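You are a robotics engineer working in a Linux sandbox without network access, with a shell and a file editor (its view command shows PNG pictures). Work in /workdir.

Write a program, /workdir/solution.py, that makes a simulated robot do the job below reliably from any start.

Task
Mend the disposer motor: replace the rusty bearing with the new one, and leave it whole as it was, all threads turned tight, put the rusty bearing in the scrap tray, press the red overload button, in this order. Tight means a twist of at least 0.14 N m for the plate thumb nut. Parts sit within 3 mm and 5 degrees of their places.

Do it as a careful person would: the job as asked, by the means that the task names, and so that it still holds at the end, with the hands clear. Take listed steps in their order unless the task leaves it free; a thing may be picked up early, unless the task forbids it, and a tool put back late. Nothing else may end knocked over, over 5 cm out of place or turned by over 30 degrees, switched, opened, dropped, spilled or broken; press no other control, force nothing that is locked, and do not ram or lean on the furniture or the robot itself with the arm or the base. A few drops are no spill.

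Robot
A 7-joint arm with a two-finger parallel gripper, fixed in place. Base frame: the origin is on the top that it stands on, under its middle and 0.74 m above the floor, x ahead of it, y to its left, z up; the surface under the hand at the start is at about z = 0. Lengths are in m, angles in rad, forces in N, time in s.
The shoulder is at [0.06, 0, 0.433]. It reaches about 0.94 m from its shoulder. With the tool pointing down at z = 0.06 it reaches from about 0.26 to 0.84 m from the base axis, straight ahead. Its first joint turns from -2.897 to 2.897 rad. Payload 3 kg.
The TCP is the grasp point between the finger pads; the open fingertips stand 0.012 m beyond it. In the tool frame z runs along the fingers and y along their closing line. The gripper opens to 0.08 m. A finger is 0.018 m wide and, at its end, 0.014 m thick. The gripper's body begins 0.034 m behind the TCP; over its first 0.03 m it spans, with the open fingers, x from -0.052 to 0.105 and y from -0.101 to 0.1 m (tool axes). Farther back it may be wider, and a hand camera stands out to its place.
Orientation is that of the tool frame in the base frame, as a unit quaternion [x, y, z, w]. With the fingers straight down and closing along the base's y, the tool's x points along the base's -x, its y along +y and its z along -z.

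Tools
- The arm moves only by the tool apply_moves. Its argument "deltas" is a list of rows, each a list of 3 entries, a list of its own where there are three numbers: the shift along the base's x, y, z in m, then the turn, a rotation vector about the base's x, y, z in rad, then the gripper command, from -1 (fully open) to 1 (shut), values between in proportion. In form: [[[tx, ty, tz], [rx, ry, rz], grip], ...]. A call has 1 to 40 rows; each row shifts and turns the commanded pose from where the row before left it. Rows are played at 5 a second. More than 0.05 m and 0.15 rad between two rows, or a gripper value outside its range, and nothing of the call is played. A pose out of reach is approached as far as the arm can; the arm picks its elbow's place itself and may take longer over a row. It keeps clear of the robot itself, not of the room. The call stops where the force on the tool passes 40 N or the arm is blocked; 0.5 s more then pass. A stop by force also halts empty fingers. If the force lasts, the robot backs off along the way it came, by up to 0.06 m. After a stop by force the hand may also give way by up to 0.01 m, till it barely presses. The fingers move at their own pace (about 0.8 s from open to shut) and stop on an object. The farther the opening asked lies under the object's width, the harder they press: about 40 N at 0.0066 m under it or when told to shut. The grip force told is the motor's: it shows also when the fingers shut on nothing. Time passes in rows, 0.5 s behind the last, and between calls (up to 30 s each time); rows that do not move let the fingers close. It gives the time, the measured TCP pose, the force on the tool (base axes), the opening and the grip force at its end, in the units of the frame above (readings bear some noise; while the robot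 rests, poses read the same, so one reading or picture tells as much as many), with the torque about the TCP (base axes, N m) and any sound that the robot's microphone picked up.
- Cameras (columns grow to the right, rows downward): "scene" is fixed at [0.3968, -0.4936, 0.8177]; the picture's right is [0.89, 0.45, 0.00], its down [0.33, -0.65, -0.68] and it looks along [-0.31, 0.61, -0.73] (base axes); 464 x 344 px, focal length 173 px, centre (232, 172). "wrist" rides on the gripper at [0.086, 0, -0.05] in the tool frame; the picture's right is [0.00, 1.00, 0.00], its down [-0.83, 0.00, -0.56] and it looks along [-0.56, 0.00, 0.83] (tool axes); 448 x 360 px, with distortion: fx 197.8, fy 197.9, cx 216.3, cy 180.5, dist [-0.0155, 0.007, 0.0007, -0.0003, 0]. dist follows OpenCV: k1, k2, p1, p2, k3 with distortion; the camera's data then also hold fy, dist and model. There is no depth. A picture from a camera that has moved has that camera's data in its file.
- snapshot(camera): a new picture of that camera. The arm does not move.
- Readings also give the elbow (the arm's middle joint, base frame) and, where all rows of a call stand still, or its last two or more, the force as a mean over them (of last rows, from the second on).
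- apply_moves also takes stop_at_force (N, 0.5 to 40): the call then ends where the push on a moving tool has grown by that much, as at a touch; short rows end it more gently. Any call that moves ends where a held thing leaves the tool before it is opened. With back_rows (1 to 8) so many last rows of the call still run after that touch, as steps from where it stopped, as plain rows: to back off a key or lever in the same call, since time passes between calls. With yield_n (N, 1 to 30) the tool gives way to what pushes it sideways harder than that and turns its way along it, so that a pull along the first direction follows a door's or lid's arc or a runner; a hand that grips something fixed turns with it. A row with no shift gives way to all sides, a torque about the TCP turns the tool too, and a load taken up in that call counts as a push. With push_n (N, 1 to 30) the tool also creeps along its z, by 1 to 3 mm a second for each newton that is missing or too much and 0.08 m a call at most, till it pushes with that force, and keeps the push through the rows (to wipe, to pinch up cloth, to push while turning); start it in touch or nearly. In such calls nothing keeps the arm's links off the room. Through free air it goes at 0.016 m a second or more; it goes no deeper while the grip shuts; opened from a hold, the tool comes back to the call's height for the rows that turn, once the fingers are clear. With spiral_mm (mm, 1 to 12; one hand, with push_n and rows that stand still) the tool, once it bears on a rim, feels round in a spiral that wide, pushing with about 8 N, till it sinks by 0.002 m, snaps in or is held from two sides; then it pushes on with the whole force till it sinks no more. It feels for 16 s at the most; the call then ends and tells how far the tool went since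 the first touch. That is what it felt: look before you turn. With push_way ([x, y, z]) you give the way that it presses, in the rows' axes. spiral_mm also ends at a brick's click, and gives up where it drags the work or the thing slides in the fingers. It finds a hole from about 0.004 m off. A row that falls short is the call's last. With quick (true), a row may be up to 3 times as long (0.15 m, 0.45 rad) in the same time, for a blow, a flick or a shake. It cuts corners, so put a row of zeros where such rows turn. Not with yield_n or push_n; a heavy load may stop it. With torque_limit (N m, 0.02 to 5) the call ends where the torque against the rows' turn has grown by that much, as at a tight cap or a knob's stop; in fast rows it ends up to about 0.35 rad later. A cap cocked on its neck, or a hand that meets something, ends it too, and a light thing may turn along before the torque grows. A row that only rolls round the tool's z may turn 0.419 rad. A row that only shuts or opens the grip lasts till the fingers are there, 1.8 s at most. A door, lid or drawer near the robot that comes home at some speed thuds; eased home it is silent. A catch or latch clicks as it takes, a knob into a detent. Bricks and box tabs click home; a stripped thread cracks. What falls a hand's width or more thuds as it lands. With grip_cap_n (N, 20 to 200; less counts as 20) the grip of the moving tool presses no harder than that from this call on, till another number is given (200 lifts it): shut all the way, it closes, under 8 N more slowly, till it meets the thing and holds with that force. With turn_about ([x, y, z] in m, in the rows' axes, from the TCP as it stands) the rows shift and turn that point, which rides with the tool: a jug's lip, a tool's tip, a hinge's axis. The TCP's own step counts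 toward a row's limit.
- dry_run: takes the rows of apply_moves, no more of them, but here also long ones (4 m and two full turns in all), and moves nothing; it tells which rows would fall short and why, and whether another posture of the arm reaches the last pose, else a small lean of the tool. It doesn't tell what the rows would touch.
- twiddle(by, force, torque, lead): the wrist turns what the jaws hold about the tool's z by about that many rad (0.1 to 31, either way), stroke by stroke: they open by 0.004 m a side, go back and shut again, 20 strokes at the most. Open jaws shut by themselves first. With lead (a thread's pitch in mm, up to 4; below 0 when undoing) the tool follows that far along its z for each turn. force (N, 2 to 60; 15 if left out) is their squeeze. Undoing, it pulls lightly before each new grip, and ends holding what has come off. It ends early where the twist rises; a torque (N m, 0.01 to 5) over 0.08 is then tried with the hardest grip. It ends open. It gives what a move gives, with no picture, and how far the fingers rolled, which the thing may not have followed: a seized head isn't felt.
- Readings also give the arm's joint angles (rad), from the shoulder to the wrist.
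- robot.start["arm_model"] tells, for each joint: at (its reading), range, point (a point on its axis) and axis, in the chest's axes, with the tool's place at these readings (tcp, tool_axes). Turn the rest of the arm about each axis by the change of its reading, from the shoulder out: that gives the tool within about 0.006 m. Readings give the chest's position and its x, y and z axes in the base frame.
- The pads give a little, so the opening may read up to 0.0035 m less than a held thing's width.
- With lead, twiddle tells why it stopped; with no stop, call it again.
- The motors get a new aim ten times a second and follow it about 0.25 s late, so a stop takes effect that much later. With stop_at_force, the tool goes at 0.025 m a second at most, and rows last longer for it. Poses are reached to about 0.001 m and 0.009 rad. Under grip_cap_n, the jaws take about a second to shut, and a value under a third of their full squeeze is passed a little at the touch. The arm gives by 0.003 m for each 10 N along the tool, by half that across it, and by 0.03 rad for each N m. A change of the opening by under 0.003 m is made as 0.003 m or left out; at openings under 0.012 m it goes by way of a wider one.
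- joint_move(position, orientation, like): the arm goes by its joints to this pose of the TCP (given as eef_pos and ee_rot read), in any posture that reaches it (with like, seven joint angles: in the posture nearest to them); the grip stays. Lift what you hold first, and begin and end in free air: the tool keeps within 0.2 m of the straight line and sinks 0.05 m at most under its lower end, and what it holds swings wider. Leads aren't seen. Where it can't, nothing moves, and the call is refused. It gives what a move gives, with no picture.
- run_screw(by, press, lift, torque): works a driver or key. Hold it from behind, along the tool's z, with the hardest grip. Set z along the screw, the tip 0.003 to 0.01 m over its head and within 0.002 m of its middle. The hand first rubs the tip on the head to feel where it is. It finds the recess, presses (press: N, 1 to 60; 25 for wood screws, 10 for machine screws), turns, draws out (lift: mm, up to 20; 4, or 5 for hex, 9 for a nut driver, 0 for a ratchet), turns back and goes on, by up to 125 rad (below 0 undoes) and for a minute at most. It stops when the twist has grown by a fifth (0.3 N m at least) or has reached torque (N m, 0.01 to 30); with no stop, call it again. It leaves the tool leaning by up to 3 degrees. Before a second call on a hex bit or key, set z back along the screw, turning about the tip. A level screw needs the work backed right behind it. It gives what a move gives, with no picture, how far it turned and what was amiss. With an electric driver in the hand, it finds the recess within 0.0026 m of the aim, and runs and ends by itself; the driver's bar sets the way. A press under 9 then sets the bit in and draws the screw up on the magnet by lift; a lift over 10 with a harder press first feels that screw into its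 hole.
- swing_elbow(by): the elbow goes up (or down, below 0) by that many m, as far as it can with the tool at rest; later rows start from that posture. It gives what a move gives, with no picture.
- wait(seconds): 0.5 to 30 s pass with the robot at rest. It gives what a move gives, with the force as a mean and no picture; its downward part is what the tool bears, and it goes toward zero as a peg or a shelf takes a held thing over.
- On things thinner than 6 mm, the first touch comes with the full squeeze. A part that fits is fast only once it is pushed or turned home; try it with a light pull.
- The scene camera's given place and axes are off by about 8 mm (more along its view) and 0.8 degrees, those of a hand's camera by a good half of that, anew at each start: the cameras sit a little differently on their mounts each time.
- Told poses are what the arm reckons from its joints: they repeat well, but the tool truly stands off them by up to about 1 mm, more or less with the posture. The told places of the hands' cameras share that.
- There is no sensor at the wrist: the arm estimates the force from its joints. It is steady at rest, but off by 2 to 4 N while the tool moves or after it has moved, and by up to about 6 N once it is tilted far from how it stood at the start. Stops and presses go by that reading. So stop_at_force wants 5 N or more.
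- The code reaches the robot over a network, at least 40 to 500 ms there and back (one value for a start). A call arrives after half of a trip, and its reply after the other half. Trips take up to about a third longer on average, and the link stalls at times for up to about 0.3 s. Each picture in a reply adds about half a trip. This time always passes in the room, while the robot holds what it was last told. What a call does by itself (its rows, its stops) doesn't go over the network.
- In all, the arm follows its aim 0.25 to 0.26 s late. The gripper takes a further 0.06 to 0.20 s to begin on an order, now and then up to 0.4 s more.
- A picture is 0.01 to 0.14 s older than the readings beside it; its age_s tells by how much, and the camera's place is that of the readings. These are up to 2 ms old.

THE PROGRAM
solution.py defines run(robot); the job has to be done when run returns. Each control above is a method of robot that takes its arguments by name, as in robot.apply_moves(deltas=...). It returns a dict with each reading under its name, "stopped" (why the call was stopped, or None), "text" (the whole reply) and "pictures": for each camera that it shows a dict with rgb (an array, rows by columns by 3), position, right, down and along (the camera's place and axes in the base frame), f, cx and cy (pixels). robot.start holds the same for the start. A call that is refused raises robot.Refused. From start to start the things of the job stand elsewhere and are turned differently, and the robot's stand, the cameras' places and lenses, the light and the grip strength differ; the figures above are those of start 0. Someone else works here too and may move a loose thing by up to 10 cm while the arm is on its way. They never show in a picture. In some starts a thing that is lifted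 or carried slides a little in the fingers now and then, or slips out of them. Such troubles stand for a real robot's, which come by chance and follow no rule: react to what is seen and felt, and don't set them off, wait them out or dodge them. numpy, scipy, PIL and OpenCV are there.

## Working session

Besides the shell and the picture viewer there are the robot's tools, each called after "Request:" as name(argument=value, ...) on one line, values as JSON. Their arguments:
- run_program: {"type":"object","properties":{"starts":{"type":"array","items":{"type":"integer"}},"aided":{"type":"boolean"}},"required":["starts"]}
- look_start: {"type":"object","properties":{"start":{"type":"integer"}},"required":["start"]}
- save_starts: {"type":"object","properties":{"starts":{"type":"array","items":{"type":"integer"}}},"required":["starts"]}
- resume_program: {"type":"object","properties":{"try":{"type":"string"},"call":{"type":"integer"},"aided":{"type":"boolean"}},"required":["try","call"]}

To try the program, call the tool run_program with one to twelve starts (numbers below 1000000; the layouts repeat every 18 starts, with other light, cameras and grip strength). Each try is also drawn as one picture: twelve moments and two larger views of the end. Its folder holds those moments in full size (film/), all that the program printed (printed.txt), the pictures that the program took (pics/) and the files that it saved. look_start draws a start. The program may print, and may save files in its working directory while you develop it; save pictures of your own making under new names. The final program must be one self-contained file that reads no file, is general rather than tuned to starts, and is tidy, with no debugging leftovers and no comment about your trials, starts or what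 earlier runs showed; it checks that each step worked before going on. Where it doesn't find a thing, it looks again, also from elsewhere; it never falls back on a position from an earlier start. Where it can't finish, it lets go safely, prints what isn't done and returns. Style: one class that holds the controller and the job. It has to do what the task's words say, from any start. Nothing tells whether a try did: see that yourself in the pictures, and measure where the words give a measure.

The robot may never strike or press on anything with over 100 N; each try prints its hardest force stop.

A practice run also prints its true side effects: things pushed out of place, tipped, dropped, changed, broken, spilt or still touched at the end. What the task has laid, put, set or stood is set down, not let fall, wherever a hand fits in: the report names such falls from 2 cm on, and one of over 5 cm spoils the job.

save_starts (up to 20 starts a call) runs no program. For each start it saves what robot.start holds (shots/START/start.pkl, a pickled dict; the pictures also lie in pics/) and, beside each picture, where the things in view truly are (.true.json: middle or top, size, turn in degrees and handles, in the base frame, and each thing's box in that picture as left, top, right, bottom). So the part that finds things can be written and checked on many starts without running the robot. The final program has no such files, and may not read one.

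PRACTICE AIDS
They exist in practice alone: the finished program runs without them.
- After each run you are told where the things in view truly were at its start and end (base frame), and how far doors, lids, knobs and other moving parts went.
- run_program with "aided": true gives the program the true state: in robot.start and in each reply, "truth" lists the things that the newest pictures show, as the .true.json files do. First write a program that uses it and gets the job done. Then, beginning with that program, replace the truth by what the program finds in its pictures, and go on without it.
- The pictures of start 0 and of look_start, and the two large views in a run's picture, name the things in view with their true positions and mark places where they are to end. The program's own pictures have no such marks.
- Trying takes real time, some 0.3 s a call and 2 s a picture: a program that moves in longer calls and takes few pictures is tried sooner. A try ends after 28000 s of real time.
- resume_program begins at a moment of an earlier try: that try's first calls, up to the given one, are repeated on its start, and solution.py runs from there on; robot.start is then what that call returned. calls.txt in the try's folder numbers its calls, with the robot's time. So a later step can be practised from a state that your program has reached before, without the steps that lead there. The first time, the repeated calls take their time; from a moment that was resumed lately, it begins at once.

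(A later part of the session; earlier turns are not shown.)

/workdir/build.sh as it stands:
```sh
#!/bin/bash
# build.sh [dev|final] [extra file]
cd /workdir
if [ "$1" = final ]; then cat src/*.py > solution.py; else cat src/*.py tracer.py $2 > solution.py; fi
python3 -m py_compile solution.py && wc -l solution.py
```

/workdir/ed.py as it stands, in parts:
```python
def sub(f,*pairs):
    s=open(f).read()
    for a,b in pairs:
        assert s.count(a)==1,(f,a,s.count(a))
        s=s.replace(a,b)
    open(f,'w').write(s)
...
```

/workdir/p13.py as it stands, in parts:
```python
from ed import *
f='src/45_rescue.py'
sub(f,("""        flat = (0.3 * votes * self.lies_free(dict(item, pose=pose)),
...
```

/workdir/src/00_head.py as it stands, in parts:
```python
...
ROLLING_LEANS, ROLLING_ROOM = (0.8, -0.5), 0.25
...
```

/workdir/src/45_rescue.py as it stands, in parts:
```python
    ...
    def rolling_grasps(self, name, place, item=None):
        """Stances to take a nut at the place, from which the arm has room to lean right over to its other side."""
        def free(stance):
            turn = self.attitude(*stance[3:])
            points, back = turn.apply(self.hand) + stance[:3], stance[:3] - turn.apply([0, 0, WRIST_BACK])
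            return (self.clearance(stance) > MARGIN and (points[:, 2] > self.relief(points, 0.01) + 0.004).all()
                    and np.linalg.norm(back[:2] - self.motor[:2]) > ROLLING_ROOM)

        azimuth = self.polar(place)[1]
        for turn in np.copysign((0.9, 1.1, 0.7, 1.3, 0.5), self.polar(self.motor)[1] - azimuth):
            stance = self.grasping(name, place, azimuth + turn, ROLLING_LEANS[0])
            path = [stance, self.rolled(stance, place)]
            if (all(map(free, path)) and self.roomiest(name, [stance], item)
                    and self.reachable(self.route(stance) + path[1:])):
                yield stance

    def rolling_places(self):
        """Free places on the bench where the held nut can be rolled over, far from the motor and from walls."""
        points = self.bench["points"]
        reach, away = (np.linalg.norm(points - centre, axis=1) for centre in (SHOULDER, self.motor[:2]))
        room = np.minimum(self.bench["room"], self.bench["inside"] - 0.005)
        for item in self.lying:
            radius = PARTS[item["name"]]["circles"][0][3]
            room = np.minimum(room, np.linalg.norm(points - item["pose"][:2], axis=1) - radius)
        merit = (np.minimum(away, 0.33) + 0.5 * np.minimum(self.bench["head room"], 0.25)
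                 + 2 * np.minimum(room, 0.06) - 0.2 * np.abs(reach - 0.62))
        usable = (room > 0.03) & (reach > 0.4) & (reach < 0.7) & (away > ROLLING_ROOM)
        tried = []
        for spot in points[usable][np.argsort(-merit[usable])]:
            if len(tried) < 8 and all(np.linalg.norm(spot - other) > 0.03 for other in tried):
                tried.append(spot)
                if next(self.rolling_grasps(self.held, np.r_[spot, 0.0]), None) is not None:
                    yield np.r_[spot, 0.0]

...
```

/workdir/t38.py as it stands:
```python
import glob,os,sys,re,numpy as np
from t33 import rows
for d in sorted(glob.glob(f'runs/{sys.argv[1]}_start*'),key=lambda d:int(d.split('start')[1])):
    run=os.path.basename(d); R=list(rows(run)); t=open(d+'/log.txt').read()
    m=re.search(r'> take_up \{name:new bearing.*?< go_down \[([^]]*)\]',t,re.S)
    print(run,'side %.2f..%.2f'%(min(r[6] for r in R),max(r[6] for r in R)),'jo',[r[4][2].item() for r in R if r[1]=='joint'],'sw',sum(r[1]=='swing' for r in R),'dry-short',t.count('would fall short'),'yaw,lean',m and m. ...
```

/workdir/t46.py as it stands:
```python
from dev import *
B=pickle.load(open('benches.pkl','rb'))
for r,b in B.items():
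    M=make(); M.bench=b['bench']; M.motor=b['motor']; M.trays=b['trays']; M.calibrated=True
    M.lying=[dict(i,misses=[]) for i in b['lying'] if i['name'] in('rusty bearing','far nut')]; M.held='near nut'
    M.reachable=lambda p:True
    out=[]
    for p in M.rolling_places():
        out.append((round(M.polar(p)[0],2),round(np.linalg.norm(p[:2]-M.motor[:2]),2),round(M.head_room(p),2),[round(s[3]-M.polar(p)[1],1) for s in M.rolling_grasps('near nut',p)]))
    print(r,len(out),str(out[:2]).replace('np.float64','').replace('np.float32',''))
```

```bash
cd /workdir; grep -c leant runs/037_*/log.txt | tr '\n' ' '; for s in 64 63; do echo == $s; awk '/R flip/{c++} c==1' runs/037_start$s/log.txt | grep -v " dry" | sed -E "s/ tz=[^ ]*//; s/t=[0-9]+ //; s/\('(disposer motor|new bearing|otor end plate|jam scrap|verload button|scrap tray|e bearing tray)'[^)]*\)//g" | cut -c1-210 | sed -n 20,75p; done
```

```text
runs/037_start54/log.txt:0 runs/037_start56/log.txt:0 runs/037_start58/log.txt:0 runs/037_start59/log.txt:0 runs/037_start61/log.txt:0 runs/037_start62/log.txt:0 runs/037_start63/log.txt:0 runs/037_start64/log.txt:0 runs/037_start65/log.txt:0 runs/037_start69/log.txt:1 == 64
  fit (view105) d= [-0.3, 0.5, -0.0, 0.0, -0.1, 0.1] 0.77
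  < check_hold True [-0.5  0.6 14.2] [ 0.001 -0.002]
 #106 apply n=12  p=[0.4776 -0.0506 0.2151] f=[-0.2,-0.5,0.0] gap=0.021 j=[-0.4,0.1,0.3,2.7,-0.1,0.4,-0.9]
> set_down
 #109 apply n=10  p=[0.6786 -0.0508 0.2149] f=[0.5,0.2,0.6] gap=0.021 j=[-0.3,0.5,0.2,1.9,-0.2,0.7,-0.8]
 #111 apply n=9  p=[0.6782 -0.0503 0.0538] f=[-1.7,-0.8,0.0] gap=0.021 j=[-0.2,0.9,0.1,1.8,-0.2,0.4,-0.7]
 < go_down [0.6783 -0.0505 0.0142 0.8000 0.0000]
 #112 snap    ('late thumb nut', [0.678, -0.05, 0.045], -117.0)  
 fit (view112) d= [-0.0, -0.3, -0.1, 0.0, -0.4, 0.6] 0.79
 < check_hold True [-0.3  0.5 14.3] [-0.    -0.002]
 #113 apply n=2  p=[0.6789 -0.0502 0.0345] f=[-1.5,0.6,0.5] gap=0.021 j=[-0.2,0.9,0.1,1.8,-0.2,0.4,-0.7]
 #114 apply n=11 {'stop_at_force': 7} p=[0.6790 -0.0500 0.0143] f=[0.0,0.0,0.3] gap=0.021 j=[-0.2,1.0,0.1,1.8,-0.2,0.4,-0.7] stopped in row 10: the force on the tool changed by as much as was asked; the command
 #115 apply n=3  p=[0.6777 -0.0499 0.0143] f=[0.3,0.5,0.6] gap=0.0351 j=[-0.2,1.0,0.1,1.8,-0.2,0.4,-0.7]
 #116 apply n=9  p=[0.6777 -0.0508 0.2150] f=[0.4,0.4,0.2] gap=0.0351 j=[-0.3,0.5,0.2,2.0,-0.2,0.7,-0.8]
#119 apply n=7  p=[0.6802 -0.0484 0.2152] f=[-2.2,1.0,3.6] gap=0.0351 j=[0.1,0.9,0.0,1.3,-0.5,1.6,-0.6]
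#121 apply n=7  p=[0.6801 -0.0478 0.0367] f=[0.3,1.2,2.2] gap=0.0351 j=[0.1,1.3,-0.0,1.1,-0.5,1.4,-0.5]
< go_down [0.6805 -0.0478 0.0170 0.8202 0.8000]
#122 apply n=8 {'stop_at_force': 8} p=[0.6798 -0.0480 0.0170] f=[-0.5,0.9,2.3] gap=0.0351 j=[0.1,1.3,-0.0,1.0,-0.5,1.4,-0.5]
#123 apply n=4  p=[0.6799 -0.0480 0.0171] f=[-0.5,0.9,2.5] gap=0.021 j=[0.1,1.3,-0.0,1.0,-0.5,1.4,-0.5]
#124 apply n=14  p=[0.6723 -0.0574 0.0252] f=[0.8,-0.1,0.1] gap=0.021 j=[-0.8,1.1,0.6,1.9,-0.4,0.1,-1.0]
#125 apply n=10 {'stop_at_force': 7} p=[0.6724 -0.0576 0.0167] f=[0.7,2.2,1.0] gap=0.021 j=[-0.8,1.2,0.6,1.9,-0.4,0.1,-1.0] stopped in row 5: the force on the tool changed by as much as was asked; the commanded
#126 apply n=3  p=[0.6724 -0.0576 0.0167] f=[0.9,2.3,0.1] gap=0.0291 j=[-0.8,1.2,0.6,1.9,-0.4,0.1,-1.0]
#127 apply n=12  p=[0.6801 -0.0474 0.0261] f=[-0.8,0.5,2.7] gap=0.0291 j=[0.1,1.3,-0.1,1.1,-0.5,1.4,-0.5]
#128 apply n=3 {'stop_at_force': 8} p=[0.6803 -0.0474 0.0210] f=[-0.8,1.2,3.3] gap=0.0291 j=[0.1,1.3,-0.1,1.1,-0.5,1.4,-0.5]
#129 apply n=4  p=[0.6804 -0.0474 0.0210] f=[-0.9,1.1,3.3] gap=0.0207 j=[0.1,1.3,-0.1,1.1,-0.5,1.4,-0.5]
#130 apply n=14  p=[0.6722 -0.0568 0.0250] f=[0.8,0.3,0.6] gap=0.0207 j=[-0.8,1.1,0.6,1.9,-0.4,0.0,-1.0]
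#131 apply n=10 {'stop_at_force': 7} p=[0.6731 -0.0567 0.0171] f=[0.8,1.3,1.0] gap=0.0207 j=[-0.8,1.1,0.6,1.9,-0.4,0.0,-1.0] stopped in row 5: the force on the tool changed by as much as was asked; the commande
#132 apply n=3  p=[0.6723 -0.0567 0.0173] f=[1.6,1.2,0.0] gap=0.0288 j=[-0.8,1.1,0.6,1.9,-0.4,0.0,-1.0]
#133 apply n=12  p=[0.6790 -0.0470 0.0271] f=[-1.0,0.7,3.2] gap=0.0288 j=[0.1,1.3,-0.1,1.1,-0.4,1.4,-0.5]
#134 apply n=9  p=[0.6787 -0.0474 0.2156] f=[-0.7,0.8,2.7] gap=0.0288 j=[0.1,0.9,-0.1,1.3,-0.4,1.6,-0.6]
#135 apply n=8  p=[0.6766 -0.0489 0.2500] f=[-0.9,0.1,3.0] gap=0.0288 j=[-0.0,0.8,-0.1,1.3,0.1,1.6,-0.0]
#136 snap
R fetch
> take_up {name:near nut,pose:[0.6789 -0.0495 0.0000 0.0000 0.0000 0.0000],lost:False,misses:()}
 #137 apply n=3  p=[0.6765 -0.0488 0.2499] f=[-0.9,0.0,3.0] gap=0.0348 j=[-0.0,0.8,-0.1,1.3,0.1,1.6,-0.0]
 #139 apply n=9  p=[0.6771 -0.0490 0.2155] f=[-0.2,0.1,0.9] gap=0.0348 j=[-0.1,0.5,0.1,2.0,-0.1,0.7,-0.8]
 #141 apply n=6  p=[0.6770 -0.0489 0.0795] f=[1.1,-0.1,0.5] gap=0.0348 j=[-0.1,0.8,0.0,1.9,-0.1,0.5,-0.8]
 < go_down [0.6789 -0.0495 0.0142 0.8000 0.0000]
 #142 snap
 sightings view142 ((0.5062,[0.6773 -0.0503 -0.0022 0.0000 0.0000 0.0000]))
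 > close_on {name:near nut,pose:[0.6773 -0.0503 0.0000 0.0000 0.0000 0.0000],lost:False,misses:()} view142 0.8 0
  fit (view142) d= [-0.5, -0.7, -0.1, 0.0, 0.0, 0.0] 0.46
  #143 apply n=3  p=[0.6756 -0.0501 0.0391] f=[0.6,-0.1,1.1] gap=0.0348 j=[-0.1,0.9,0.0,1.8,-0.1,0.4,-0.8]
  #144 snap
  fit (view142,view144) d= [0.2, 0.4, -1.1, 0.0, 0.0, 0.0] 0.48
  fit (view142,view144) d= [0.0, 0.1, 0.9, 0.0, 0.0, 0.0] 0.79
  #145 apply n=2  p=[0.6753 -0.0502 0.0340] f=[0.1,-0.7,1.2] gap=0.0348 j=[-0.1,0.9,0.0,1.8,-0.1,0.4,-0.8]
  #146 apply n=8 {'stop_at_force': 8} p=[0.6752 -0.0502 0.0135] f=[-0.3,-0.6,2.0] gap=0.0348 j=[-0.1,1.0,0.0,1.8,-0.1,0.4,-0.8]
  #147 apply n=2  p=[0.6769 -0.0502 0.0138] f=[-0.5,0.4,2.4] gap=0.0348 j=[-0.1,1.0,0.0,1.8,-0.1,0.4,-0.8]
  #148 apply n=4  p=[0.6769 -0.0502 0.0138] f=[-0.6,0.8,2.0] gap=0.021 j=[-0.1,1.0,0.0,1.8,-0.1,0.4,-0.8]
  #149 snap    ('late thumb nut', [0.677, -0.05, 0.006], 30.0, 180)  
  fit (view149) d= [-0.6, 0.5, -0.0, 0.0, -0.8, 0.5] 0.93
  < check_hold True [ 0.1  0.6 14.1] [ 0.003 -0.   ]
 #150 apply n=12  p=[0.6782 -0.0486 0.2154] f=[0.1,0.4,0.3] gap=0.021 j=[-0.2,0.5,0.1,1.9,-0.1,0.7,-0.8]
> set_down
 #153 apply n=2  p=[0.6783 -0.0499 0.2148] f=[0.2,0.3,0.3] gap=0.021 j=[-0.2,0.5,0.1,1.9,-0.1,0.7,-0.8]
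== 63
  < check_hold True [ 0.6 -0.4 14.6] [-0.004  0.001]
 #113 apply n=12  p=[0.3949 -0.3504 0.2152] f=[0.4,-2.3,-1.7] gap=0.0202 j=[-0.7,0.2,-0.1,2.5,0.1,0.5,-1.4]
> set_down
 #116 apply n=7  p=[0.4349 -0.4935 0.2149] f=[-0.5,-0.2,-0.1] gap=0.0202 j=[-0.7,0.5,-0.2,1.9,0.2,0.7,-1.0]
 #118 apply n=9  p=[0.4350 -0.4934 0.0544] f=[-0.6,-0.1,-0.7] gap=0.0202 j=[-0.8,0.9,-0.1,1.8,0.2,0.5,-1.0]
 < go_down [0.4354 -0.4935 0.0146 -0.0832 -0.0000]
 #119 snap    ('late thumb nut', [0.435, -0.494, 0.046], -5.0) ('late thumb nut', [0.442, -0.203, 0.16], -64.0)  
 fit (view119) d= [0.4, -0.2, 0.1, 0.0, 0.0, -0.7] 0.76
 < check_hold True [ 0.2 -0.6 14.6] [-0.003  0.001]
 #120 apply n=2  p=[0.4347 -0.4931 0.0350] f=[0.7,-0.8,0.0] gap=0.0202 j=[-0.8,0.9,-0.1,1.8,0.2,0.4,-1.0]
 #121 apply n=11 {'stop_at_force': 7} p=[0.4342 -0.4937 0.0152] f=[0.1,-0.5,1.1] gap=0.0202 j=[-0.8,1.0,-0.1,1.8,0.2,0.4,-1.0] stopped in row 9: the force on the tool changed by as much as was asked; the comman
 #122 apply n=3  p=[0.4341 -0.4937 0.0151] f=[0.3,-0.8,0.4] gap=0.0352 j=[-0.8,1.0,-0.1,1.8,0.2,0.4,-1.0]
 #123 apply n=9  p=[0.4355 -0.4928 0.2149] f=[0.4,-0.4,-0.4] gap=0.0352 j=[-0.7,0.5,-0.2,2.0,0.2,0.7,-0.9]
#126 apply n=7  p=[0.4364 -0.4935 0.2146] f=[0.2,0.1,-1.8] gap=0.0352 j=[-0.5,0.9,-0.4,1.4,-0.2,1.5,-0.7]
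#128 apply n=7  p=[0.4360 -0.4933 0.0370] f=[0.8,-0.3,-2.6] gap=0.0352 j=[-0.6,1.3,-0.3,1.1,-0.2,1.4,-0.6]
< go_down [0.4363 -0.4943 0.0170 -0.0231 0.8000]
#129 apply n=8 {'stop_at_force': 8} p=[0.4361 -0.4938 0.0168] f=[0.3,-0.1,-2.3] gap=0.0352 j=[-0.6,1.3,-0.3,1.1,-0.2,1.4,-0.6]
#130 apply n=4  p=[0.4361 -0.4938 0.0168] f=[0.5,0.0,-1.9] gap=0.0202 j=[-0.6,1.3,-0.3,1.1,-0.2,1.4,-0.6]
#131 apply n=14  p=[0.4237 -0.4935 0.0248] f=[-2.2,0.8,-0.3] gap=0.0202 j=[-1.6,1.1,0.6,2.0,0.1,0.0,-1.4]
#132 apply n=10 {'stop_at_force': 7} p=[0.4244 -0.4938 0.0164] f=[-0.5,0.3,1.9] gap=0.0202 j=[-1.6,1.1,0.5,1.9,0.1,0.0,-1.4] stopped in row 6: the force on the tool changed by as much as was asked; the commande
#133 apply n=3  p=[0.4244 -0.4938 0.0163] f=[-0.2,-0.1,0.9] gap=0.0291 j=[-1.6,1.1,0.5,1.9,0.1,0.0,-1.4]
#134 apply n=12  p=[0.4363 -0.4944 0.0271] f=[1.3,-0.7,-3.0] gap=0.0291 j=[-0.6,1.3,-0.3,1.1,-0.2,1.4,-0.6]
#135 apply n=3 {'stop_at_force': 8} p=[0.4362 -0.4945 0.0221] f=[0.0,0.1,-3.0] gap=0.0291 j=[-0.6,1.3,-0.3,1.1,-0.2,1.4,-0.6]
#136 apply n=4  p=[0.4361 -0.4945 0.0221] f=[0.2,0.1,-2.9] gap=0.0206 j=[-0.6,1.3,-0.3,1.1,-0.2,1.4,-0.6]
#137 apply n=14  p=[0.4243 -0.4945 0.0258] f=[-2.3,-0.4,1.3] gap=0.0206 j=[-1.5,1.1,0.5,1.9,0.2,0.0,-1.4]
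#138 apply n=10 {'stop_at_force': 7} p=[0.4247 -0.4946 0.0164] f=[-0.7,-1.0,0.4] gap=0.0206 j=[-1.5,1.1,0.5,1.9,0.1,0.0,-1.4] stopped in row 5: the force on the tool changed by as much as was asked; the command
#139 apply n=3  p=[0.4247 -0.4946 0.0164] f=[-0.7,-1.1,-0.2] gap=0.0298 j=[-1.5,1.1,0.5,1.9,0.1,0.0,-1.4]
#140 apply n=12  p=[0.4355 -0.4947 0.0278] f=[0.7,-1.5,-1.5] gap=0.0298 j=[-0.5,1.3,-0.4,1.1,-0.2,1.4,-0.6]
#141 apply n=9  p=[0.4362 -0.4945 0.2154] f=[1.1,-0.3,-2.8] gap=0.0298 j=[-0.5,0.9,-0.4,1.4,-0.2,1.5,-0.7]
#142 apply n=8  p=[0.4341 -0.4950 0.2508] f=[2.8,-0.1,-1.9] gap=0.0298 j=[-0.6,0.8,-0.4,1.3,0.3,1.6,-0.2]
#143 snap
R fetch
> take_up {name:near nut,pose:[0.4339 -0.4943 0.0000 -0.5871 0.0000 0.0000],lost:False,misses:()}
 #144 apply n=3  p=[0.4341 -0.4949 0.2507] f=[2.9,-0.1,-1.8] gap=0.0357 j=[-0.6,0.8,-0.4,1.3,0.3,1.6,-0.2]
 #146 apply n=9  p=[0.4337 -0.4952 0.2153] f=[-0.1,-3.0,0.1] gap=0.0357 j=[-0.6,0.5,-0.3,1.9,0.2,0.7,-1.0]
 #148 apply n=6  p=[0.4338 -0.4944 0.0799] f=[-0.2,-0.1,0.0] gap=0.0357 j=[-0.7,0.8,-0.2,1.9,0.3,0.5,-1.1]
 < go_down [0.4339 -0.4943 0.0142 -0.0832 0.0000]
 #149 snap
 sightings view149 ((0.6173,[0.4330 -0.4954 -0.0003 0.0000 0.0000 0.0000]),(0.2083,[0.4275 -0.4950 -0.0000 0.0000 0.0000 0.0000]))
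 > close_on {name:near nut,pose:[0.4330 -0.4954 0.0000 0.0000 0.0000 0.0000],lost:False,misses:()} view149 -0.08319 0
  fit (view149) d= [-0.1, 0.0, -0.1, 0.0, 0.0, 0.0] 0.62
  #150 apply n=3  p=[0.4330 -0.4958 0.0392] f=[1.8,0.2,-0.3] gap=0.0357 j=[-0.7,0.9,-0.2,1.8,0.3,0.4,-1.1]
  #151 snap
  fit (view149,view151) d= [0.3, 0.1, -0.6, 0.0, 0.0, 0.0] 0.55
  fit (view149,view151) d= [0.1, 0.0, 1.1, 0.0, 0.0, 0.0] 0.83
  #152 apply n=2  p=[0.4332 -0.4958 0.0347] f=[-0.2,-0.9,0.5] gap=0.0357 j=[-0.7,0.9,-0.2,1.8,0.3,0.4,-1.1]
  #153 apply n=8 {'stop_at_force': 8} p=[0.4336 -0.4953 0.0149] f=[0.3,0.0,0.6] gap=0.0357 j=[-0.7,1.0,-0.2,1.8,0.3,0.4,-1.1]
  #154 apply n=4  p=[0.4336 -0.4953 0.0148] f=[0.2,0.1,0.6] gap=0.021 j=[-0.7,1.0,-0.2,1.8,0.3,0.4,-1.1]
  #155 snap    ('late thumb nut', [0.434, -0.496, 0.006], -164.0, 180) ('late thumb nut', [0.442, -0.203, 0.16], -64.0)  
  fit (view155) d= [-0.5, -0.6, 0.0, 0.0, 0.1, 0.4] 0.98
  < check_hold True [ 0.7 -0.7 14.4] [-0.002 -0.002]
 #156 apply n=12  p=[0.4347 -0.4956 0.0949] f=[0.1,-1.6,-0.3] gap=0.0 j=[-0.7,0.8,-0.2,1.9,0.3,0.5,-1.0] stopped in row 5: the held thing left the tool; the commanded pose is now the measured one
 !! take_up RuntimeError('the near nut slipped out of the fingers')
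#157 apply n=3  p=[0.4345 -0.4959 0.0948] f=[1.4,-0.3,0.2] gap=0.0141 j=[-0.7,0.8,-0.2,1.9,0.3,0.5,-1.0]
#158 apply n=7  p=[0.4341 -0.4943 0.2149] f=[0.4,-1.0,-0.3] gap=0.0141 j=[-0.7,0.5,-0.3,1.9,0.2,0.7,-1.0]
> search {name:near nut,pose:[0.4347 -0.4956 0.0949 0.0000 0.0000 0.0000],lost:True,misses:()}
```

```bash
cd /workdir && for s in 56 59; do echo == $s; awk '/R fetch/{c++} c==1' runs/037_start$s/log.txt | grep -v " dry\| apply" | sed -E "s/ tz=[^ ]*//; s/t=[0-9]+ //; s/\('(disposer motor|new bearing|otor end plate|jam scrap|verload button|scrap tray|e bearing tray)'[^)]*\)//g" | cut -c1-200 | head -50; done
```

```text
== 56
R fetch
> take_up {name:near nut,pose:[0.5208 0.4303 0.0000 -0.0000 0.0000 0.0000],lost:False,misses:()}
 < go_down [0.5208 0.4303 0.0142 1.6000 0.0000]
 #156 snap    ('late thumb nut', [0.52, 0.428, 0.006], 111.0, 180) ('late thumb nut', [0.312, 0.55, 0.16], 55.0)  
 sightings view156 ((0.5732,[0.5211 0.4275 -0.0003 0.0000 0.0000 0.0000]),(0.2426,[0.5212 0.4214 0.0003 0.0000 0.0000 0.0000]))
 > close_on {name:near nut,pose:[0.5211 0.4275 0.0000 0.0000 0.0000 0.0000],lost:False,misses:()} view156 1.6 0
  fit (view156) d= [0.0, -0.1, -0.1, 0.0, 0.0, 0.0] 0.55
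  #158 snap    ('late thumb nut', [0.506, 0.506, 0.006], 95.0, 180) ('late thumb nut', [0.312, 0.55, 0.16], 55.0)  
  fit (view156,view158) d= [-0.0, 0.1, -0.2, 0.0, 0.0, 0.0] 0.27
  fit (view156,view158) d= [-0.0, 0.0, 1.2, 0.0, 0.0, 0.0] 0.40
  !! close_on RuntimeError('the near nut does not lie flat')
 !! take_up RuntimeError('the near nut does not lie flat')
> search {name:near nut,pose:[0.5211 0.4275 0.0000 0.0000 0.0000 0.0000],lost:True,misses:(([0.5211 0.4275 0.0060],1.6))}
 #162 snap    ('late thumb nut', [0.505, 0.51, 0.006], 96.0, 180) ('late thumb nut', [0.312, 0.55, 0.16], 55.0)   
 #164 snap    ('late thumb nut', [0.505, 0.51, 0.006], 96.0, 180) ('late thumb nut', [0.312, 0.55, 0.16], 55.0)   
 #166 snap    ('late thumb nut', [0.505, 0.51, 0.006], 96.0, 180) ('late thumb nut', [0.312, 0.55, 0.16], 55.0)  
 sightings view162 ((0.9205,[0.5049 0.5099 0.0003 0.0000 0.0000 0.0000]),(0.473,[0.2847 0.3801 0.0003 0.0000 0.0000 0.0000]))
 sightings view164 ((0.9024,[0.5051 0.5098 0.0005 0.0000 0.0000 0.0000]),(0.4953,[0.2847 0.3804 0.0003 0.0000 0.0000 0.0000]))
 sightings view166 ((0.8293,[0.5048 0.5092 0.0008 0.0000 0.0000 0.0000]),(0.39,[0.2845 0.3804 0.0005 0.0000 0.0000 0.0000]))
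 < agreed_sighting (2.652,[0.5049 0.5099 0.0003 0.0000 0.0000 0.0000])
< search ([0.5049 0.5099 0.0060],[0.0000 0.0000 1.0000])
> take_up {name:near nut,pose:[0.5049 0.5099 0.0000 0.0000 0.0000 0.0000],lost:False,misses:(([0.5211 0.4275 0.0060],1.6))}
 < go_down [0.5049 0.5099 0.0142 1.7000 0.0000]
 #172 snap    ('late thumb nut', [0.505, 0.51, 0.006], 96.0, 180) ('late thumb nut', [0.312, 0.55, 0.16], 55.0)  
 sightings view172 ((0.5488,[0.5053 0.5096 -0.0002 0.0000 0.0000 0.0000]))
 > close_on {name:near nut,pose:[0.5053 0.5096 0.0000 0.0000 0.0000 0.0000],lost:False,misses:(([0.5211 0.4275 0.0060],1.6))} view172 1.7 0
  fit (view172) d= [0.0, -0.1, -0.0, 0.0, 0.0, 0.0] 0.54
  #174 snap    ('late thumb nut', [0.505, 0.51, 0.006], 96.0, 180) ('late thumb nut', [0.312, 0.55, 0.16], 55.0)  
  fit (view172,view174) d= [-0.1, 0.2, -0.5, 0.0, 0.0, 0.0] 0.55
  fit (view172,view174) d= [-0.0, 0.2, 1.0, 0.0, 0.0, 0.0] 0.82
  #181 snap    ('late thumb nut', [0.506, 0.511, 0.006], 96.0, 180) ('late thumb nut', [0.312, 0.55, 0.16], 55.0)  
  fit (view181) d= [0.7, 0.5, 0.0, 0.0, -0.9, 0.2] 0.94
  < check_hold True [-0.8 -0.2 13.7] [-0.008  0.006]
> set_down
 < go_down [0.5202 0.4295 0.0137 1.6000 -0.0000]
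 #199 snap    ('late thumb nut', [0.521, 0.431, 0.045], 91.0, 180) ('late thumb nut', [0.312, 0.55, 0.16], 55.0)  
 fit (view199) d= [0.1, 0.3, 0.0, 0.0, -0.7, 0.1] 0.91
 < check_hold True [-1.1 -0.4 13.6] [-0.009  0.006]
< go_down [0.5203 0.4319 0.0170 1.6506 0.8000]
> take_up {name:near nut,pose:[0.5205 0.4295 0.0000 -0.1005 0.0000 0.0000],lost:False,misses:()}
 < go_down [0.5205 0.4295 0.0142 1.6000 0.0000]
 #227 snap    ('late thumb nut', [0.521, 0.429, 0.006], -69.0) ('late thumb nut', [0.312, 0.55, 0.16], 55.0)  
 sightings view227 ((0.817,[0.5215 0.4290 0.0009 0.0000 0.0000 0.0000]),(0.2261,[0.5228 0.4361 0.0009 0.0000 0.0000 0.0000]),(0.213,[0.5216 0.4231 0.0004 0.0000 0.0000 0.0000]))
 > close_on {name:near nut,pose:[0.5215 0.4290 0.0000 0.0000 0.0000 0.0000],lost:False,misses:()} view227 1.6 0
  fit (view227) d= [-0.0, 0.4, 0.3, 0.0, 0.0, 0.0] 0.81
  #229 snap    ('late thumb nut', [0.521, 0.429, 0.006], -69.0) ('late thumb nut', [0.312, 0.55, 0.16], 55.0)  
  fit (view227,view229) d= [-0.1, -0.3, 0.3, 0.0, 0.0, 0.0] 0.82
  fit (view227,view229) d= [0.0, 0.3, 0.5, 0.0, 0.0, 0.0] 0.56
  #236 snap    ('late thumb nut', [0.521, 0.429, 0.006], -69.0) ('late thumb nut', [0.312, 0.55, 0.16], 55.0)  
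  fit (view236) d= [0.1, -0.0, 0.0, 0.0, 0.2, 0.1] 0.86
== 59
R fetch
> take_up {name:near nut,pose:[0.5638 0.4865 0.0000 0.0028 0.0000 0.0000],lost:False,misses:()}
 < go_down [0.5638 0.4865 0.0142 1.6000 0.0000]
 #155 snap    ('late thumb nut', [0.565, 0.484, 0.006], 102.0, 180) ('late thumb nut', [0.292, 0.526, 0.16], 54.0)  
 sightings view155 ((0.5366,[0.5649 0.4839 -0.0013 0.0000 0.0000 0.0000]),(0.1974,[0.5650 0.4777 0.0006 0.0000 0.0000 0.0000]))
 > close_on {name:near nut,pose:[0.5649 0.4839 0.0000 0.0000 0.0000 0.0000],lost:False,misses:()} view155 1.6 0
  fit (view155) d= [0.1, -0.3, -0.2, 0.0, 0.0, 0.0] 0.49
  #157 snap    ('late thumb nut', [0.581, 0.573, 0.006], 94.0, 180) ('late thumb nut', [0.292, 0.526, 0.16], 54.0)  
  fit (view155,view157) d= [-0.0, 0.3, -0.8, 0.0, 0.0, 0.0] 0.28
  fit (view155,view157) d= [-0.0, 0.3, 0.8, 0.0, 0.0, 0.0] 0.40
  !! close_on RuntimeError('the near nut does not lie flat')
 !! take_up RuntimeError('the near nut does not lie flat')
> search {name:near nut,pose:[0.5649 0.4839 0.0000 0.0000 0.0000 0.0000],lost:True,misses:(([0.5649 0.4839 0.0060],1.6))}
 #161 snap    ('late thumb nut', [0.581, 0.573, 0.006], 94.0, 180) ('late thumb nut', [0.292, 0.526, 0.16], 54.0)   
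 #163 snap    ('late thumb nut', [0.581, 0.573, 0.006], 94.0, 180) ('late thumb nut', [0.292, 0.526, 0.16], 54.0)   
 #165 snap    ('late thumb nut', [0.581, 0.573, 0.006], 94.0, 180) ('late thumb nut', [0.292, 0.526, 0.16], 54.0)   
 sightings view161 ((0.8659,[0.5805 0.5730 -0.0003 0.0000 0.0000 0.0000]))
 sightings view163 ((0.7711,[0.5802 0.5732 -0.0002 0.0000 0.0000 0.0000]))
 sightings view165 ((0.7548,[0.5803 0.5730 -0.0001 0.0000 0.0000 0.0000]))
 < agreed_sighting (2.392,[0.5805 0.5730 -0.0003 0.0000 0.0000 0.0000])
< search ([0.5805 0.5730 0.0060],[0.0000 0.0000 1.0000])
> take_up {name:near nut,pose:[0.5805 0.5730 0.0000 0.0000 0.0000 0.0000],lost:False,misses:(([0.5649 0.4839 0.0060],1.6))}
 < go_down [0.5805 0.5730 0.0142 1.7000 0.0000]
 #171 snap    ('late thumb nut', [0.581, 0.573, 0.006], 94.0, 180) ('late thumb nut', [0.292, 0.526, 0.16], 54.0)  
 sightings view171 ((0.5244,[0.5807 0.5730 -0.0013 0.0000 0.0000 0.0000]),(0.1603,[0.5812 0.5669 0.0007 0.0000 0.0000 0.0000]))
 > close_on {name:near nut,pose:[0.5807 0.5730 0.0000 0.0000 0.0000 0.0000],lost:False,misses:(([0.5649 0.4839 0.0060],1.6))} view171 1.7 0
  fit (view171) d= [0.0, -0.4, -0.2, 0.0, 0.0, 0.0] 0.50
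  #173 snap    ('late thumb nut', [0.581, 0.573, 0.006], 94.0, 180) ('late thumb nut', [0.292, 0.526, 0.16], 54.0)  
  fit (view171,view173) d= [-0.1, 0.3, -0.7, 0.0, 0.0, 0.0] 0.49
  fit (view171,view173) d= [-0.1, 0.0, 1.1, 0.0, 0.0, 0.0] 0.81
  #180 snap    ('late thumb nut', [0.581, 0.573, 0.006], 95.0, 180) ('late thumb nut', [0.292, 0.526, 0.16], 54.0)  
  fit (view180) d= [-0.1, -0.2, 0.0, 0.0, -0.3, -0.1] 0.93
  < check_hold True [-0.8  0.3 14.2] [ 0.002 -0.007]
> set_down
 < go_down [0.5637 0.4854 0.0142 1.6000 0.0000]
 #190 snap    ('late thumb nut', [0.564, 0.486, 0.046], 90.0, 180) ('late thumb nut', [0.292, 0.526, 0.16], 54.0)  
 fit (view190) d= [0.2, -0.3, -0.0, 0.0, -0.7, -0.1] 0.93
 < check_hold True [-0.5  0.1 14.2] [ 0.001 -0.007]
< go_down [0.5628 0.4882 0.0170 2.0674 0.8000]
> take_up {name:near nut,pose:[0.5640 0.4862 0.0000 -0.0962 0.0000 0.0000],lost:False,misses:()}
 < go_down [0.5640 0.4862 0.0142 1.6000 0.0000]
 #221 snap    ('late thumb nut', [0.565, 0.485, 0.006], -8.0) ('late thumb nut', [0.292, 0.526, 0.16], 54.0)  
 sightings view221 ((0.8599,[0.5645 0.4856 -0.0003 0.0000 0.0000 0.0000]),(0.2383,[0.5654 0.4919 0.0007 0.0000 0.0000 0.0000]),(0.1885,[0.5646 0.4798 -0.0010 0.0000 0.0000 0.0000]))
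 > close_on {name:near nut,pose:[0.5645 0.4856 0.0000 0.0000 0.0000 0.0000],lost:False,misses:()} view221 1.6 0
  fit (view221) d= [-0.0, -0.1, -0.1, 0.0, 0.0, 0.0] 0.87
  #223 snap    ('late thumb nut', [0.565, 0.485, 0.006], -8.0) ('late thumb nut', [0.292, 0.526, 0.16], 54.0)  
  fit (view221,view223) d= [0.1, -0.1, 0.2, 0.0, 0.0, 0.0] 0.86
  fit (view221,view223) d= [-0.1, 0.3, 0.4, 0.0, 0.0, 0.0] 0.51
  #228 snap    ('late thumb nut', [0.565, 0.485, 0.006], -9.0) ('late thumb nut', [0.292, 0.526, 0.16], 54.0)  
  fit (view228) d= [0.2, 0.4, 0.1, 0.0, 0.6, 0.1] 0.78
```

```bash
cd /workdir && F="s/ tz=[^ ]*//; s/t=[0-9]+ //; s/\('(disposer motor|new bearing|otor end plate|jam scrap|verload button|scrap tray|e bearing tray)'[^)]*\)//g"; echo == 64; awk '/R fetch/{c++} c==1' runs/037_start64/log.txt | grep -v " dry" | sed -E "$F" | cut -c1-200 | sed -n 32,70p; echo == 69; grep -B14 -A4 leant runs/037_start69/log.txt | sed -E "$F" | cut -c1-230
```

```text
== 64
 #159 apply n=3  p=[0.6782 -0.0504 0.0136] f=[1.7,1.1,1.1] gap=0.0351 j=[-0.1,1.0,0.0,1.8,-0.1,0.4,-0.8]
 #160 apply n=10  p=[0.6780 -0.0493 0.2149] f=[-0.1,-0.1,1.2] gap=0.0351 j=[-0.2,0.5,0.1,2.0,-0.1,0.7,-0.8]
#163 apply n=7  p=[0.6792 -0.0477 0.2151] f=[-1.0,1.1,3.1] gap=0.0351 j=[0.2,0.9,-0.1,1.3,-0.4,1.6,-0.6]
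#165 apply n=7  p=[0.6792 -0.0479 0.0361] f=[1.3,1.0,2.4] gap=0.0351 j=[0.1,1.3,-0.1,1.1,-0.4,1.4,-0.5]
< go_down [0.6802 -0.0481 0.0170 0.8197 0.8000]
#166 apply n=8 {'stop_at_force': 8} p=[0.6794 -0.0476 0.0162] f=[0.2,0.6,4.0] gap=0.0351 j=[0.1,1.3,-0.1,1.1,-0.4,1.4,-0.5]
#167 apply n=4  p=[0.6795 -0.0476 0.0163] f=[0.2,0.6,4.3] gap=0.021 j=[0.1,1.3,-0.1,1.1,-0.4,1.4,-0.5]
#168 apply n=13  p=[0.6718 -0.0563 0.0250] f=[0.9,0.0,0.1] gap=0.021 j=[-0.8,1.1,0.6,1.9,-0.3,0.0,-1.1]
#169 apply n=10 {'stop_at_force': 7} p=[0.6717 -0.0566 0.0171] f=[0.2,-0.1,1.6] gap=0.021 j=[-0.8,1.1,0.6,1.9,-0.3,0.0,-1.1] stopped in row 5: the force on the tool changed by as much as was asked; th
#170 apply n=3  p=[0.6717 -0.0566 0.0170] f=[0.5,-0.1,1.0] gap=0.0291 j=[-0.8,1.1,0.6,1.9,-0.3,0.0,-1.1]
#171 apply n=12  p=[0.6799 -0.0474 0.0270] f=[-1.7,-0.3,3.8] gap=0.0291 j=[0.2,1.3,-0.1,1.1,-0.4,1.4,-0.6]
#172 apply n=3 {'stop_at_force': 8} p=[0.6793 -0.0477 0.0212] f=[-1.0,0.4,3.6] gap=0.0291 j=[0.2,1.3,-0.1,1.1,-0.4,1.4,-0.5]
#173 apply n=4  p=[0.6793 -0.0477 0.0212] f=[-1.1,0.3,3.6] gap=0.0207 j=[0.2,1.3,-0.1,1.1,-0.4,1.4,-0.5]
#174 apply n=14  p=[0.6714 -0.0567 0.0252] f=[0.2,-0.6,0.0] gap=0.0207 j=[-0.8,1.1,0.5,1.9,-0.2,0.0,-1.1]
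#175 apply n=10 {'stop_at_force': 7} p=[0.6718 -0.0565 0.0170] f=[1.0,1.0,1.3] gap=0.0207 j=[-0.8,1.1,0.5,1.9,-0.2,0.0,-1.1] stopped in row 6: the force on the tool changed by as much as was asked; th
#176 apply n=3  p=[0.6718 -0.0565 0.0170] f=[1.2,0.6,0.7] gap=0.0288 j=[-0.8,1.1,0.5,1.9,-0.2,0.0,-1.1]
#177 apply n=12  p=[0.6795 -0.0484 0.0273] f=[-1.5,-0.2,3.3] gap=0.0288 j=[0.2,1.3,-0.1,1.1,-0.4,1.4,-0.6]
#178 apply n=9  p=[0.6791 -0.0488 0.2147] f=[-0.9,0.7,2.9] gap=0.0288 j=[0.2,0.9,-0.2,1.3,-0.4,1.6,-0.6]
> take_up {name:near nut,pose:[0.6786 -0.0498 0.0000 -0.0018 0.0000 0.0000],lost:False,misses:()}
 #179 apply n=3  p=[0.6791 -0.0489 0.2146] f=[-0.9,0.7,2.9] gap=0.0348 j=[0.2,0.9,-0.2,1.3,-0.4,1.6,-0.6]
 #181 apply n=7  p=[0.6776 -0.0503 0.2152] f=[-0.5,0.8,1.2] gap=0.0348 j=[-0.1,0.5,0.0,2.0,-0.0,0.7,-0.9]
 #183 apply n=6  p=[0.6773 -0.0502 0.0798] f=[-0.7,-0.9,1.4] gap=0.0348 j=[-0.1,0.8,0.0,1.9,-0.1,0.5,-0.8]
 < go_down [0.6786 -0.0498 0.0142 0.8000 0.0000]
 #184 snap    ('late thumb nut', [0.702, -0.102, 0.006], -115.0)  
 sightings view184 ((0.7984,[0.6813 -0.0573 -0.0007 0.0000 0.0000 0.0000]),(0.2436,[0.6864 -0.0541 0.0008 0.0000 0.0000 0.0000]),(0.196,[0.6768 -0.0611 -0.0011 0.0000 0.0000 0.0000]))
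 #185 apply n=8  p=[0.6773 -0.0504 0.2155] f=[0.7,-0.5,0.7] gap=0.0348 j=[-0.1,0.5,0.1,2.0,-0.0,0.7,-0.9]
 #186 apply n=3  p=[0.6773 -0.0504 0.2153] f=[0.6,-0.5,0.7] gap=0.0348 j=[-0.1,0.5,0.1,2.0,-0.0,0.7,-0.9]
 #188 apply n=2  p=[0.6798 -0.0578 0.2153] f=[-0.2,-0.6,0.5] gap=0.0348 j=[-0.1,0.5,0.1,1.9,-0.0,0.7,-0.9]
 #190 apply n=6  p=[0.6803 -0.0575 0.0793] f=[-0.1,-0.4,0.7] gap=0.0348 j=[-0.1,0.8,0.0,1.8,-0.1,0.5,-0.8]
 < go_down [0.6813 -0.0573 0.0142 0.8000 0.0000]
 #191 snap    ('late thumb nut', [0.71, -0.117, 0.006], -116.0)  
 sightings view191 ()
 !! take_up RuntimeError('the near nut is not seen where it lay')
#192 apply n=8  p=[0.6798 -0.0574 0.2149] f=[1.3,1.2,0.3] gap=0.0348 j=[-0.1,0.5,0.0,1.9,-0.0,0.7,-0.9]
> search {name:near nut,pose:[0.6813 -0.0573 0.0000 0.0000 0.0000 0.0000],lost:True,misses:(([0.6813 -0.0573 0.0060],0.8))}
 #193 apply n=3  p=[0.6798 -0.0575 0.2148] f=[1.3,1.3,0.3] gap=0.0801 j=[-0.1,0.5,0.0,1.9,-0.0,0.7,-0.9]
 #194 apply n=9  p=[0.6776 -0.0302 0.2507] f=[0.2,0.3,1.6] gap=0.0801 j=[0.0,0.8,-0.1,1.3,0.1,1.6,-0.0]
 #195 snap    ('late thumb nut', [0.71, -0.117, 0.006], -116.0)  
 #196 apply n=2  p=[0.6773 -0.0356 0.2506] f=[0.0,1.6,2.6] gap=0.0801 j=[0.0,0.8,-0.1,1.3,0.1,1.6,-0.0]
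== 69
 #174 apply n=11 {'stop_at_force': 7} p=[0.7489 -0.1075 0.0138] f=[0.7,-1.7,2.4] gap=0.0208 j=[-0.2,1.1,0.1,1.4,-0.1,0.6,-0.8] stopped in row 9: the force on the tool changed by as much as was asked; the commanded pose now lies on
 #175 apply n=3  p=[0.7488 -0.1075 0.0137] f=[0.7,-1.9,2.2] gap=0.0358 j=[-0.2,1.1,0.1,1.4,-0.1,0.6,-0.8]
 #176 apply n=9  p=[0.7491 -0.1077 0.2153] f=[0.1,-1.9,-0.1] gap=0.0358 j=[-0.2,0.7,0.1,1.6,-0.1,0.8,-0.8]
#177 dry would fall short: row 11, 12, 13, 14 (row 11: the arm is stretched; short by 0.04 m and 0.0 rad; another postu
#178 dry would fall short: row 13, 14 (row 13: the arm is stretched; short by 0.02 m and 0.0 rad; another posture of th
#179 dry would fall short: row 8, 9, 11, 12, 13, 14 (row 8: the arm is stretched; short by 0.001 m and 0.07 rad; anothe
#180 dry every row is in reach
#181 dry every row is in reach
#182 apply n=8  p=[0.7496 -0.1054 0.2155] f=[-1.4,-0.8,0.4] gap=0.0358 j=[0.1,1.0,-0.1,1.2,-0.6,1.4,-0.9]
#183 dry every row is in reach
#184 apply n=7  p=[0.7498 -0.1052 0.0374] f=[-0.1,-2.0,0.8] gap=0.0358 j=[0.1,1.4,-0.1,0.8,-0.6,1.3,-0.8]
< go_down [0.7503 -0.1054 0.0170 1.1453 0.8000]
#185 apply n=8 {'stop_at_force': 8} p=[0.7493 -0.1058 0.0171] f=[-0.4,-1.0,2.6] gap=0.0358 j=[0.1,1.5,-0.1,0.7,-0.6,1.4,-0.8]
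#186 apply n=4  p=[0.7493 -0.1057 0.0171] f=[-0.2,-0.9,2.4] gap=0.021 j=[0.1,1.5,-0.1,0.7,-0.6,1.4,-0.8]
#187 apply n=14  p=[0.7447 -0.1170 0.0256] f=[0.3,-0.5,0.2] gap=0.021 j=[-0.7,1.3,0.6,1.5,-0.1,0.5,-1.5] the forearm leant on something, up to 4 N
#188 apply n=10 {'stop_at_force': 7} p=[0.7453 -0.1169 0.0169] f=[2.6,-3.3,1.5] gap=0.021 j=[-0.7,1.3,0.6,1.4,-0.1,0.5,-1.6] stopped in row 5: the force on the tool changed by as much as was asked; the commanded pose now lies on t
#189 apply n=3  p=[0.7453 -0.1168 0.0168] f=[2.4,-3.1,1.0] gap=0.029 j=[-0.7,1.3,0.6,1.4,-0.1,0.5,-1.6]
#190 apply n=12  p=[0.7496 -0.1051 0.0264] f=[-0.5,-2.2,1.5] gap=0.029 j=[0.1,1.4,-0.2,0.8,-0.6,1.3,-0.8]
#191 apply n=3 {'stop_at_force': 8} p=[0.7493 -0.1053 0.0215] f=[-1.1,-2.7,1.8] gap=0.029 j=[0.1,1.5,-0.2,0.8,-0.5,1.3,-0.8]
```

```bash
cd /workdir && python3 - <<'E'
from ed import *
sub('src/45_rescue.py',("(0.9, 1.1, 0.7, 1.3, 0.5)","(0.9, 0.7, 1.1, 0.5)"),("(reach < 0.7) & (away > ROLLING_ROOM)","(reach < 0.675) & (away > ROLLING_ROOM)"))
E
python3 t46.py; grep -n "leant" runs/037_start69/log.txt | cut -c1-60; python3 t38.py 037
```

```text
033_start54 8 [((0.66), (0.33), (0.42), [(0.9), (0.7), (1.1), (0.5)]), ((0.67), (0.32), (0.38), [(0.9), (0.7), (1.1), (0.5)])]
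033_start55 6 [((0.67), (0.33), (0.41), [(0.9), (0.7), (1.1)]), ((0.67), (0.32), (0.38), [(1.1)])]
033_start56 6 [((0.67), (0.27), (0.43), [(0.9), (0.7), (1.1), (0.5)]), ((0.64), (0.25), (0.42), [(0.9), (0.7), (0.5)])]
033_start57 8 [((0.62), (0.33), (0.4), [(0.9), (0.7), (1.1), (0.5)]), ((0.65), (0.33), (0.38), [(0.9), (0.7), (1.1), (0.5)])]
033_start58 6 [((0.63), (0.33), (0.41), [(0.9), (0.7), (1.1), (0.5)]), ((0.66), (0.33), (0.38), [(0.9), (0.7), (1.1), (0.5)])]
033_start59 7 [((0.67), (0.3), (0.4), [(0.9), (0.7), (1.1), (0.5)]), ((0.64), (0.27), (0.4), [(0.9), (0.7), (1.1), (0.5)])]
033_start60 8 [((0.62), (0.33), (0.42), [(0.9), (0.7), (1.1), (0.5)]), ((0.65), (0.34), (0.41), [(0.9), (0.7), (0.5)])]
033_start61 8 [((0.66), (0.33), (0.46), [(0.9), (0.7), (1.1), (0.5)]), ((0.67), (0.33), (0.43), [(0.9), (0.7), (1.1), (0.5)])]
033_start62 8 [((0.67), (0.29), (0.48), [(0.9), (0.7), (1.1), (0.5)]), ((0.47), (0.6), (0.2), [(-0.9), (-0.7), (-1.1), (-0.5)])]
033_start63 6 [((0.64), (0.33), (0.17), [(1.1)]), ((0.63), (0.33), (0.14), [(0.9), (0.7), (1.1)])]
033_start64 8 [((0.62), (0.34), (0.36), [(0.9), (0.7), (1.1), (0.5)]), ((0.62), (0.37), (0.43), [(0.9), (0.7), (1.1), (0.5)])]
033_start65 8 [((0.67), (0.27), (0.28), [(0.9), (0.7), (1.1), (0.5)]), ((0.45), (0.56), (0.17), [(-0.7), (-0.5)])]
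035_start66 7 [((0.65), (0.33), (0.42), [(0.9), (0.7), (1.1), (0.5)]), ((0.67), (0.33), (0.4), [(0.9), (0.7), (1.1), (0.5)])]
035_start67 7 [((0.62), (0.34), (0.41), [(0.9), (0.7), (1.1), (0.5)]), ((0.63), (0.33), (0.37), [(0.9), (0.7), (1.1), (0.5)])]
035_start68 8 [((0.67), (0.33), (0.4), [(0.9), (0.7), (1.1), (0.5)]), ((0.64), (0.32), (0.41), [(0.9), (0.7), (1.1), (0.5)])]
035_start69 3 [((0.67), (0.27), (0.38), [(0.9), (0.7), (1.1), (0.5)]), ((0.64), (0.26), (0.39), [(0.9), (0.7), (0.5)])]
035_start70 6 [((0.62), (0.33), (0.39), [(0.9), (0.7), (1.1), (0.5)]), ((0.64), (0.33), (0.36), [(0.9), (0.7), (1.1), (0.5)])]
035_start71 6 [((0.67), (0.33), (0.45), [(0.9), (0.7), (1.1), (0.5)]), ((0.64), (0.31), (0.45), [(0.9), (0.7), (1.1), (0.5)])]
243:#187 apply t=350 n=14  p=[0.7447 -0.1170 0.0256] f=[0.3,
037_start54 side -0.19..0.08 jo [] sw 0 dry-short 4 yaw,lean None !! [] 
037_start56 side -0.18..0.08 jo [] sw 0 dry-short 22 yaw,lean None !! ["the near nut does not lie flat')"] 
037_start58 side -0.12..0.14 jo [0.0] sw 1 dry-short 3 yaw,lean None !! [] 
037_start59 side -0.16..0.07 jo [] sw 0 dry-short 12 yaw,lean None !! ["the near nut does not lie flat')"] 
037_start61 side -0.16..0.09 jo [] sw 0 dry-short 0 yaw,lean None !! [] 
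037_start62 side -0.18..0.07 jo [] sw 0 dry-short 12 yaw,lean None !! [] 
037_start63 side -0.16..0.10 jo [] sw 0 dry-short 0 yaw,lean None !! ["the near nut slipped out of the fingers')"] 
037_start64 side -0.17..0.08 jo [] sw 0 dry-short 0 yaw,lean None !! ["the near nut is not seen where it lay')"] 
037_start65 side -0.18..0.05 jo [] sw 0 dry-short 12 yaw,lean None !! [] 
037_start69 side -0.15..0.09 jo [] sw 0 dry-short 12 yaw,lean None !! [] LEANT
```

```bash
cd /workdir && cat e7.py && sed -i 's/^SEED *= *5/SEED=6/' e7.py && grep -n SEED e7.py && ./build.sh dev e7.py
```

```text
def experiment(M):
    """The parts taken off and put on without threading; practice drops at random points of the carries."""
    rng=np.random.default_rng(int(M.robot.start['pictures']['wrist']['rgb'].sum())+SEED)
    play=M.play; armed=[None]; limit=[10**6]
    class Enough(Exception): pass
    def dropping(rows,**o):
        if len(_LOOKS)>limit[0]: raise Enough()
        if M.held and armed[0] is not None and not o and M.askew is None:
            P=M.tcp+np.cumsum([r[0] for r in rows],0); r=np.linalg.norm(P[:,:2]-M.motor[:2],axis=1)
            ok=np.where((P[:,2]>.2)&(np.linalg.norm(P[:,:2]-M.tcp[:2],axis=1)>.004)&(r>armed[0][0])&(r<armed[0][1]))[0]
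            if len(ok):
                k=rng.choice(ok); name=M.held; armed[0]=None
                play(rows[:k+1]); M.follow_arm()
                M.robot.apply_moves(deltas=[[[0,0,0],[0,0,0],-1]]*4)
                _say('R drop',name,round(r[k],3))
                return play(M.still(6))
        return play(rows,**o)
    M.play=dropping
    M.attempt(M.survey)
    def do(label,f):
        armed[0]=ZONES[label][rng.integers(len(ZONES[label]))] if label in ZONES else None
        limit[0]=len(_LOOKS)+80
        t=M.attempt(f); _say('R step',label,t)
        if t: print(label,t)
        return t
    for s in ('near stud','far stud','plate','collar','bearing'):
        if do('off '+s,lambda:M.take_off(s)): return
    for s,n in (('bearing','new bearing'),('collar','collar'),('plate','plate'),('near stud','near nut'),('far stud','far nut')):
        if do('on '+s,lambda:M.put_on(s,n)): return
    if do('scrap',M.scrap) or do('press',M.press_button): return
    M.attempt(M.withdraw)
    print('all well')
SEED=5
IN,RIM,FAR=(.015,.06),(.075,.12),(.13,.25)
ZONES={'off near stud':[RIM,FAR],'off collar':[IN,RIM],'off bearing':[IN,IN,FAR],'on bearing':[IN,FAR,FAR,RIM],'on collar':[IN,FAR],'on plate':[(.02,.2)],'on far stud':[RIM,FAR]}
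3:    rng=np.random.default_rng(int(M.robot.start['pictures']['wrist']['rgb'].sum())+SEED)
33:SEED=6
1847 solution.py
```

```bash
cd /workdir && sed -i "s/^ZONES=.*/ZONES={'off near stud':[RIM,FAR],'off far stud':[RIM,FAR],'off collar':[RIM,FAR],'on bearing':[FAR,RIM],'on near stud':[FAR,FAR,RIM],'on far stud':[RIM,FAR]}/" e7.py && ./build.sh dev e7.py
```

```text
1847 solution.py
```

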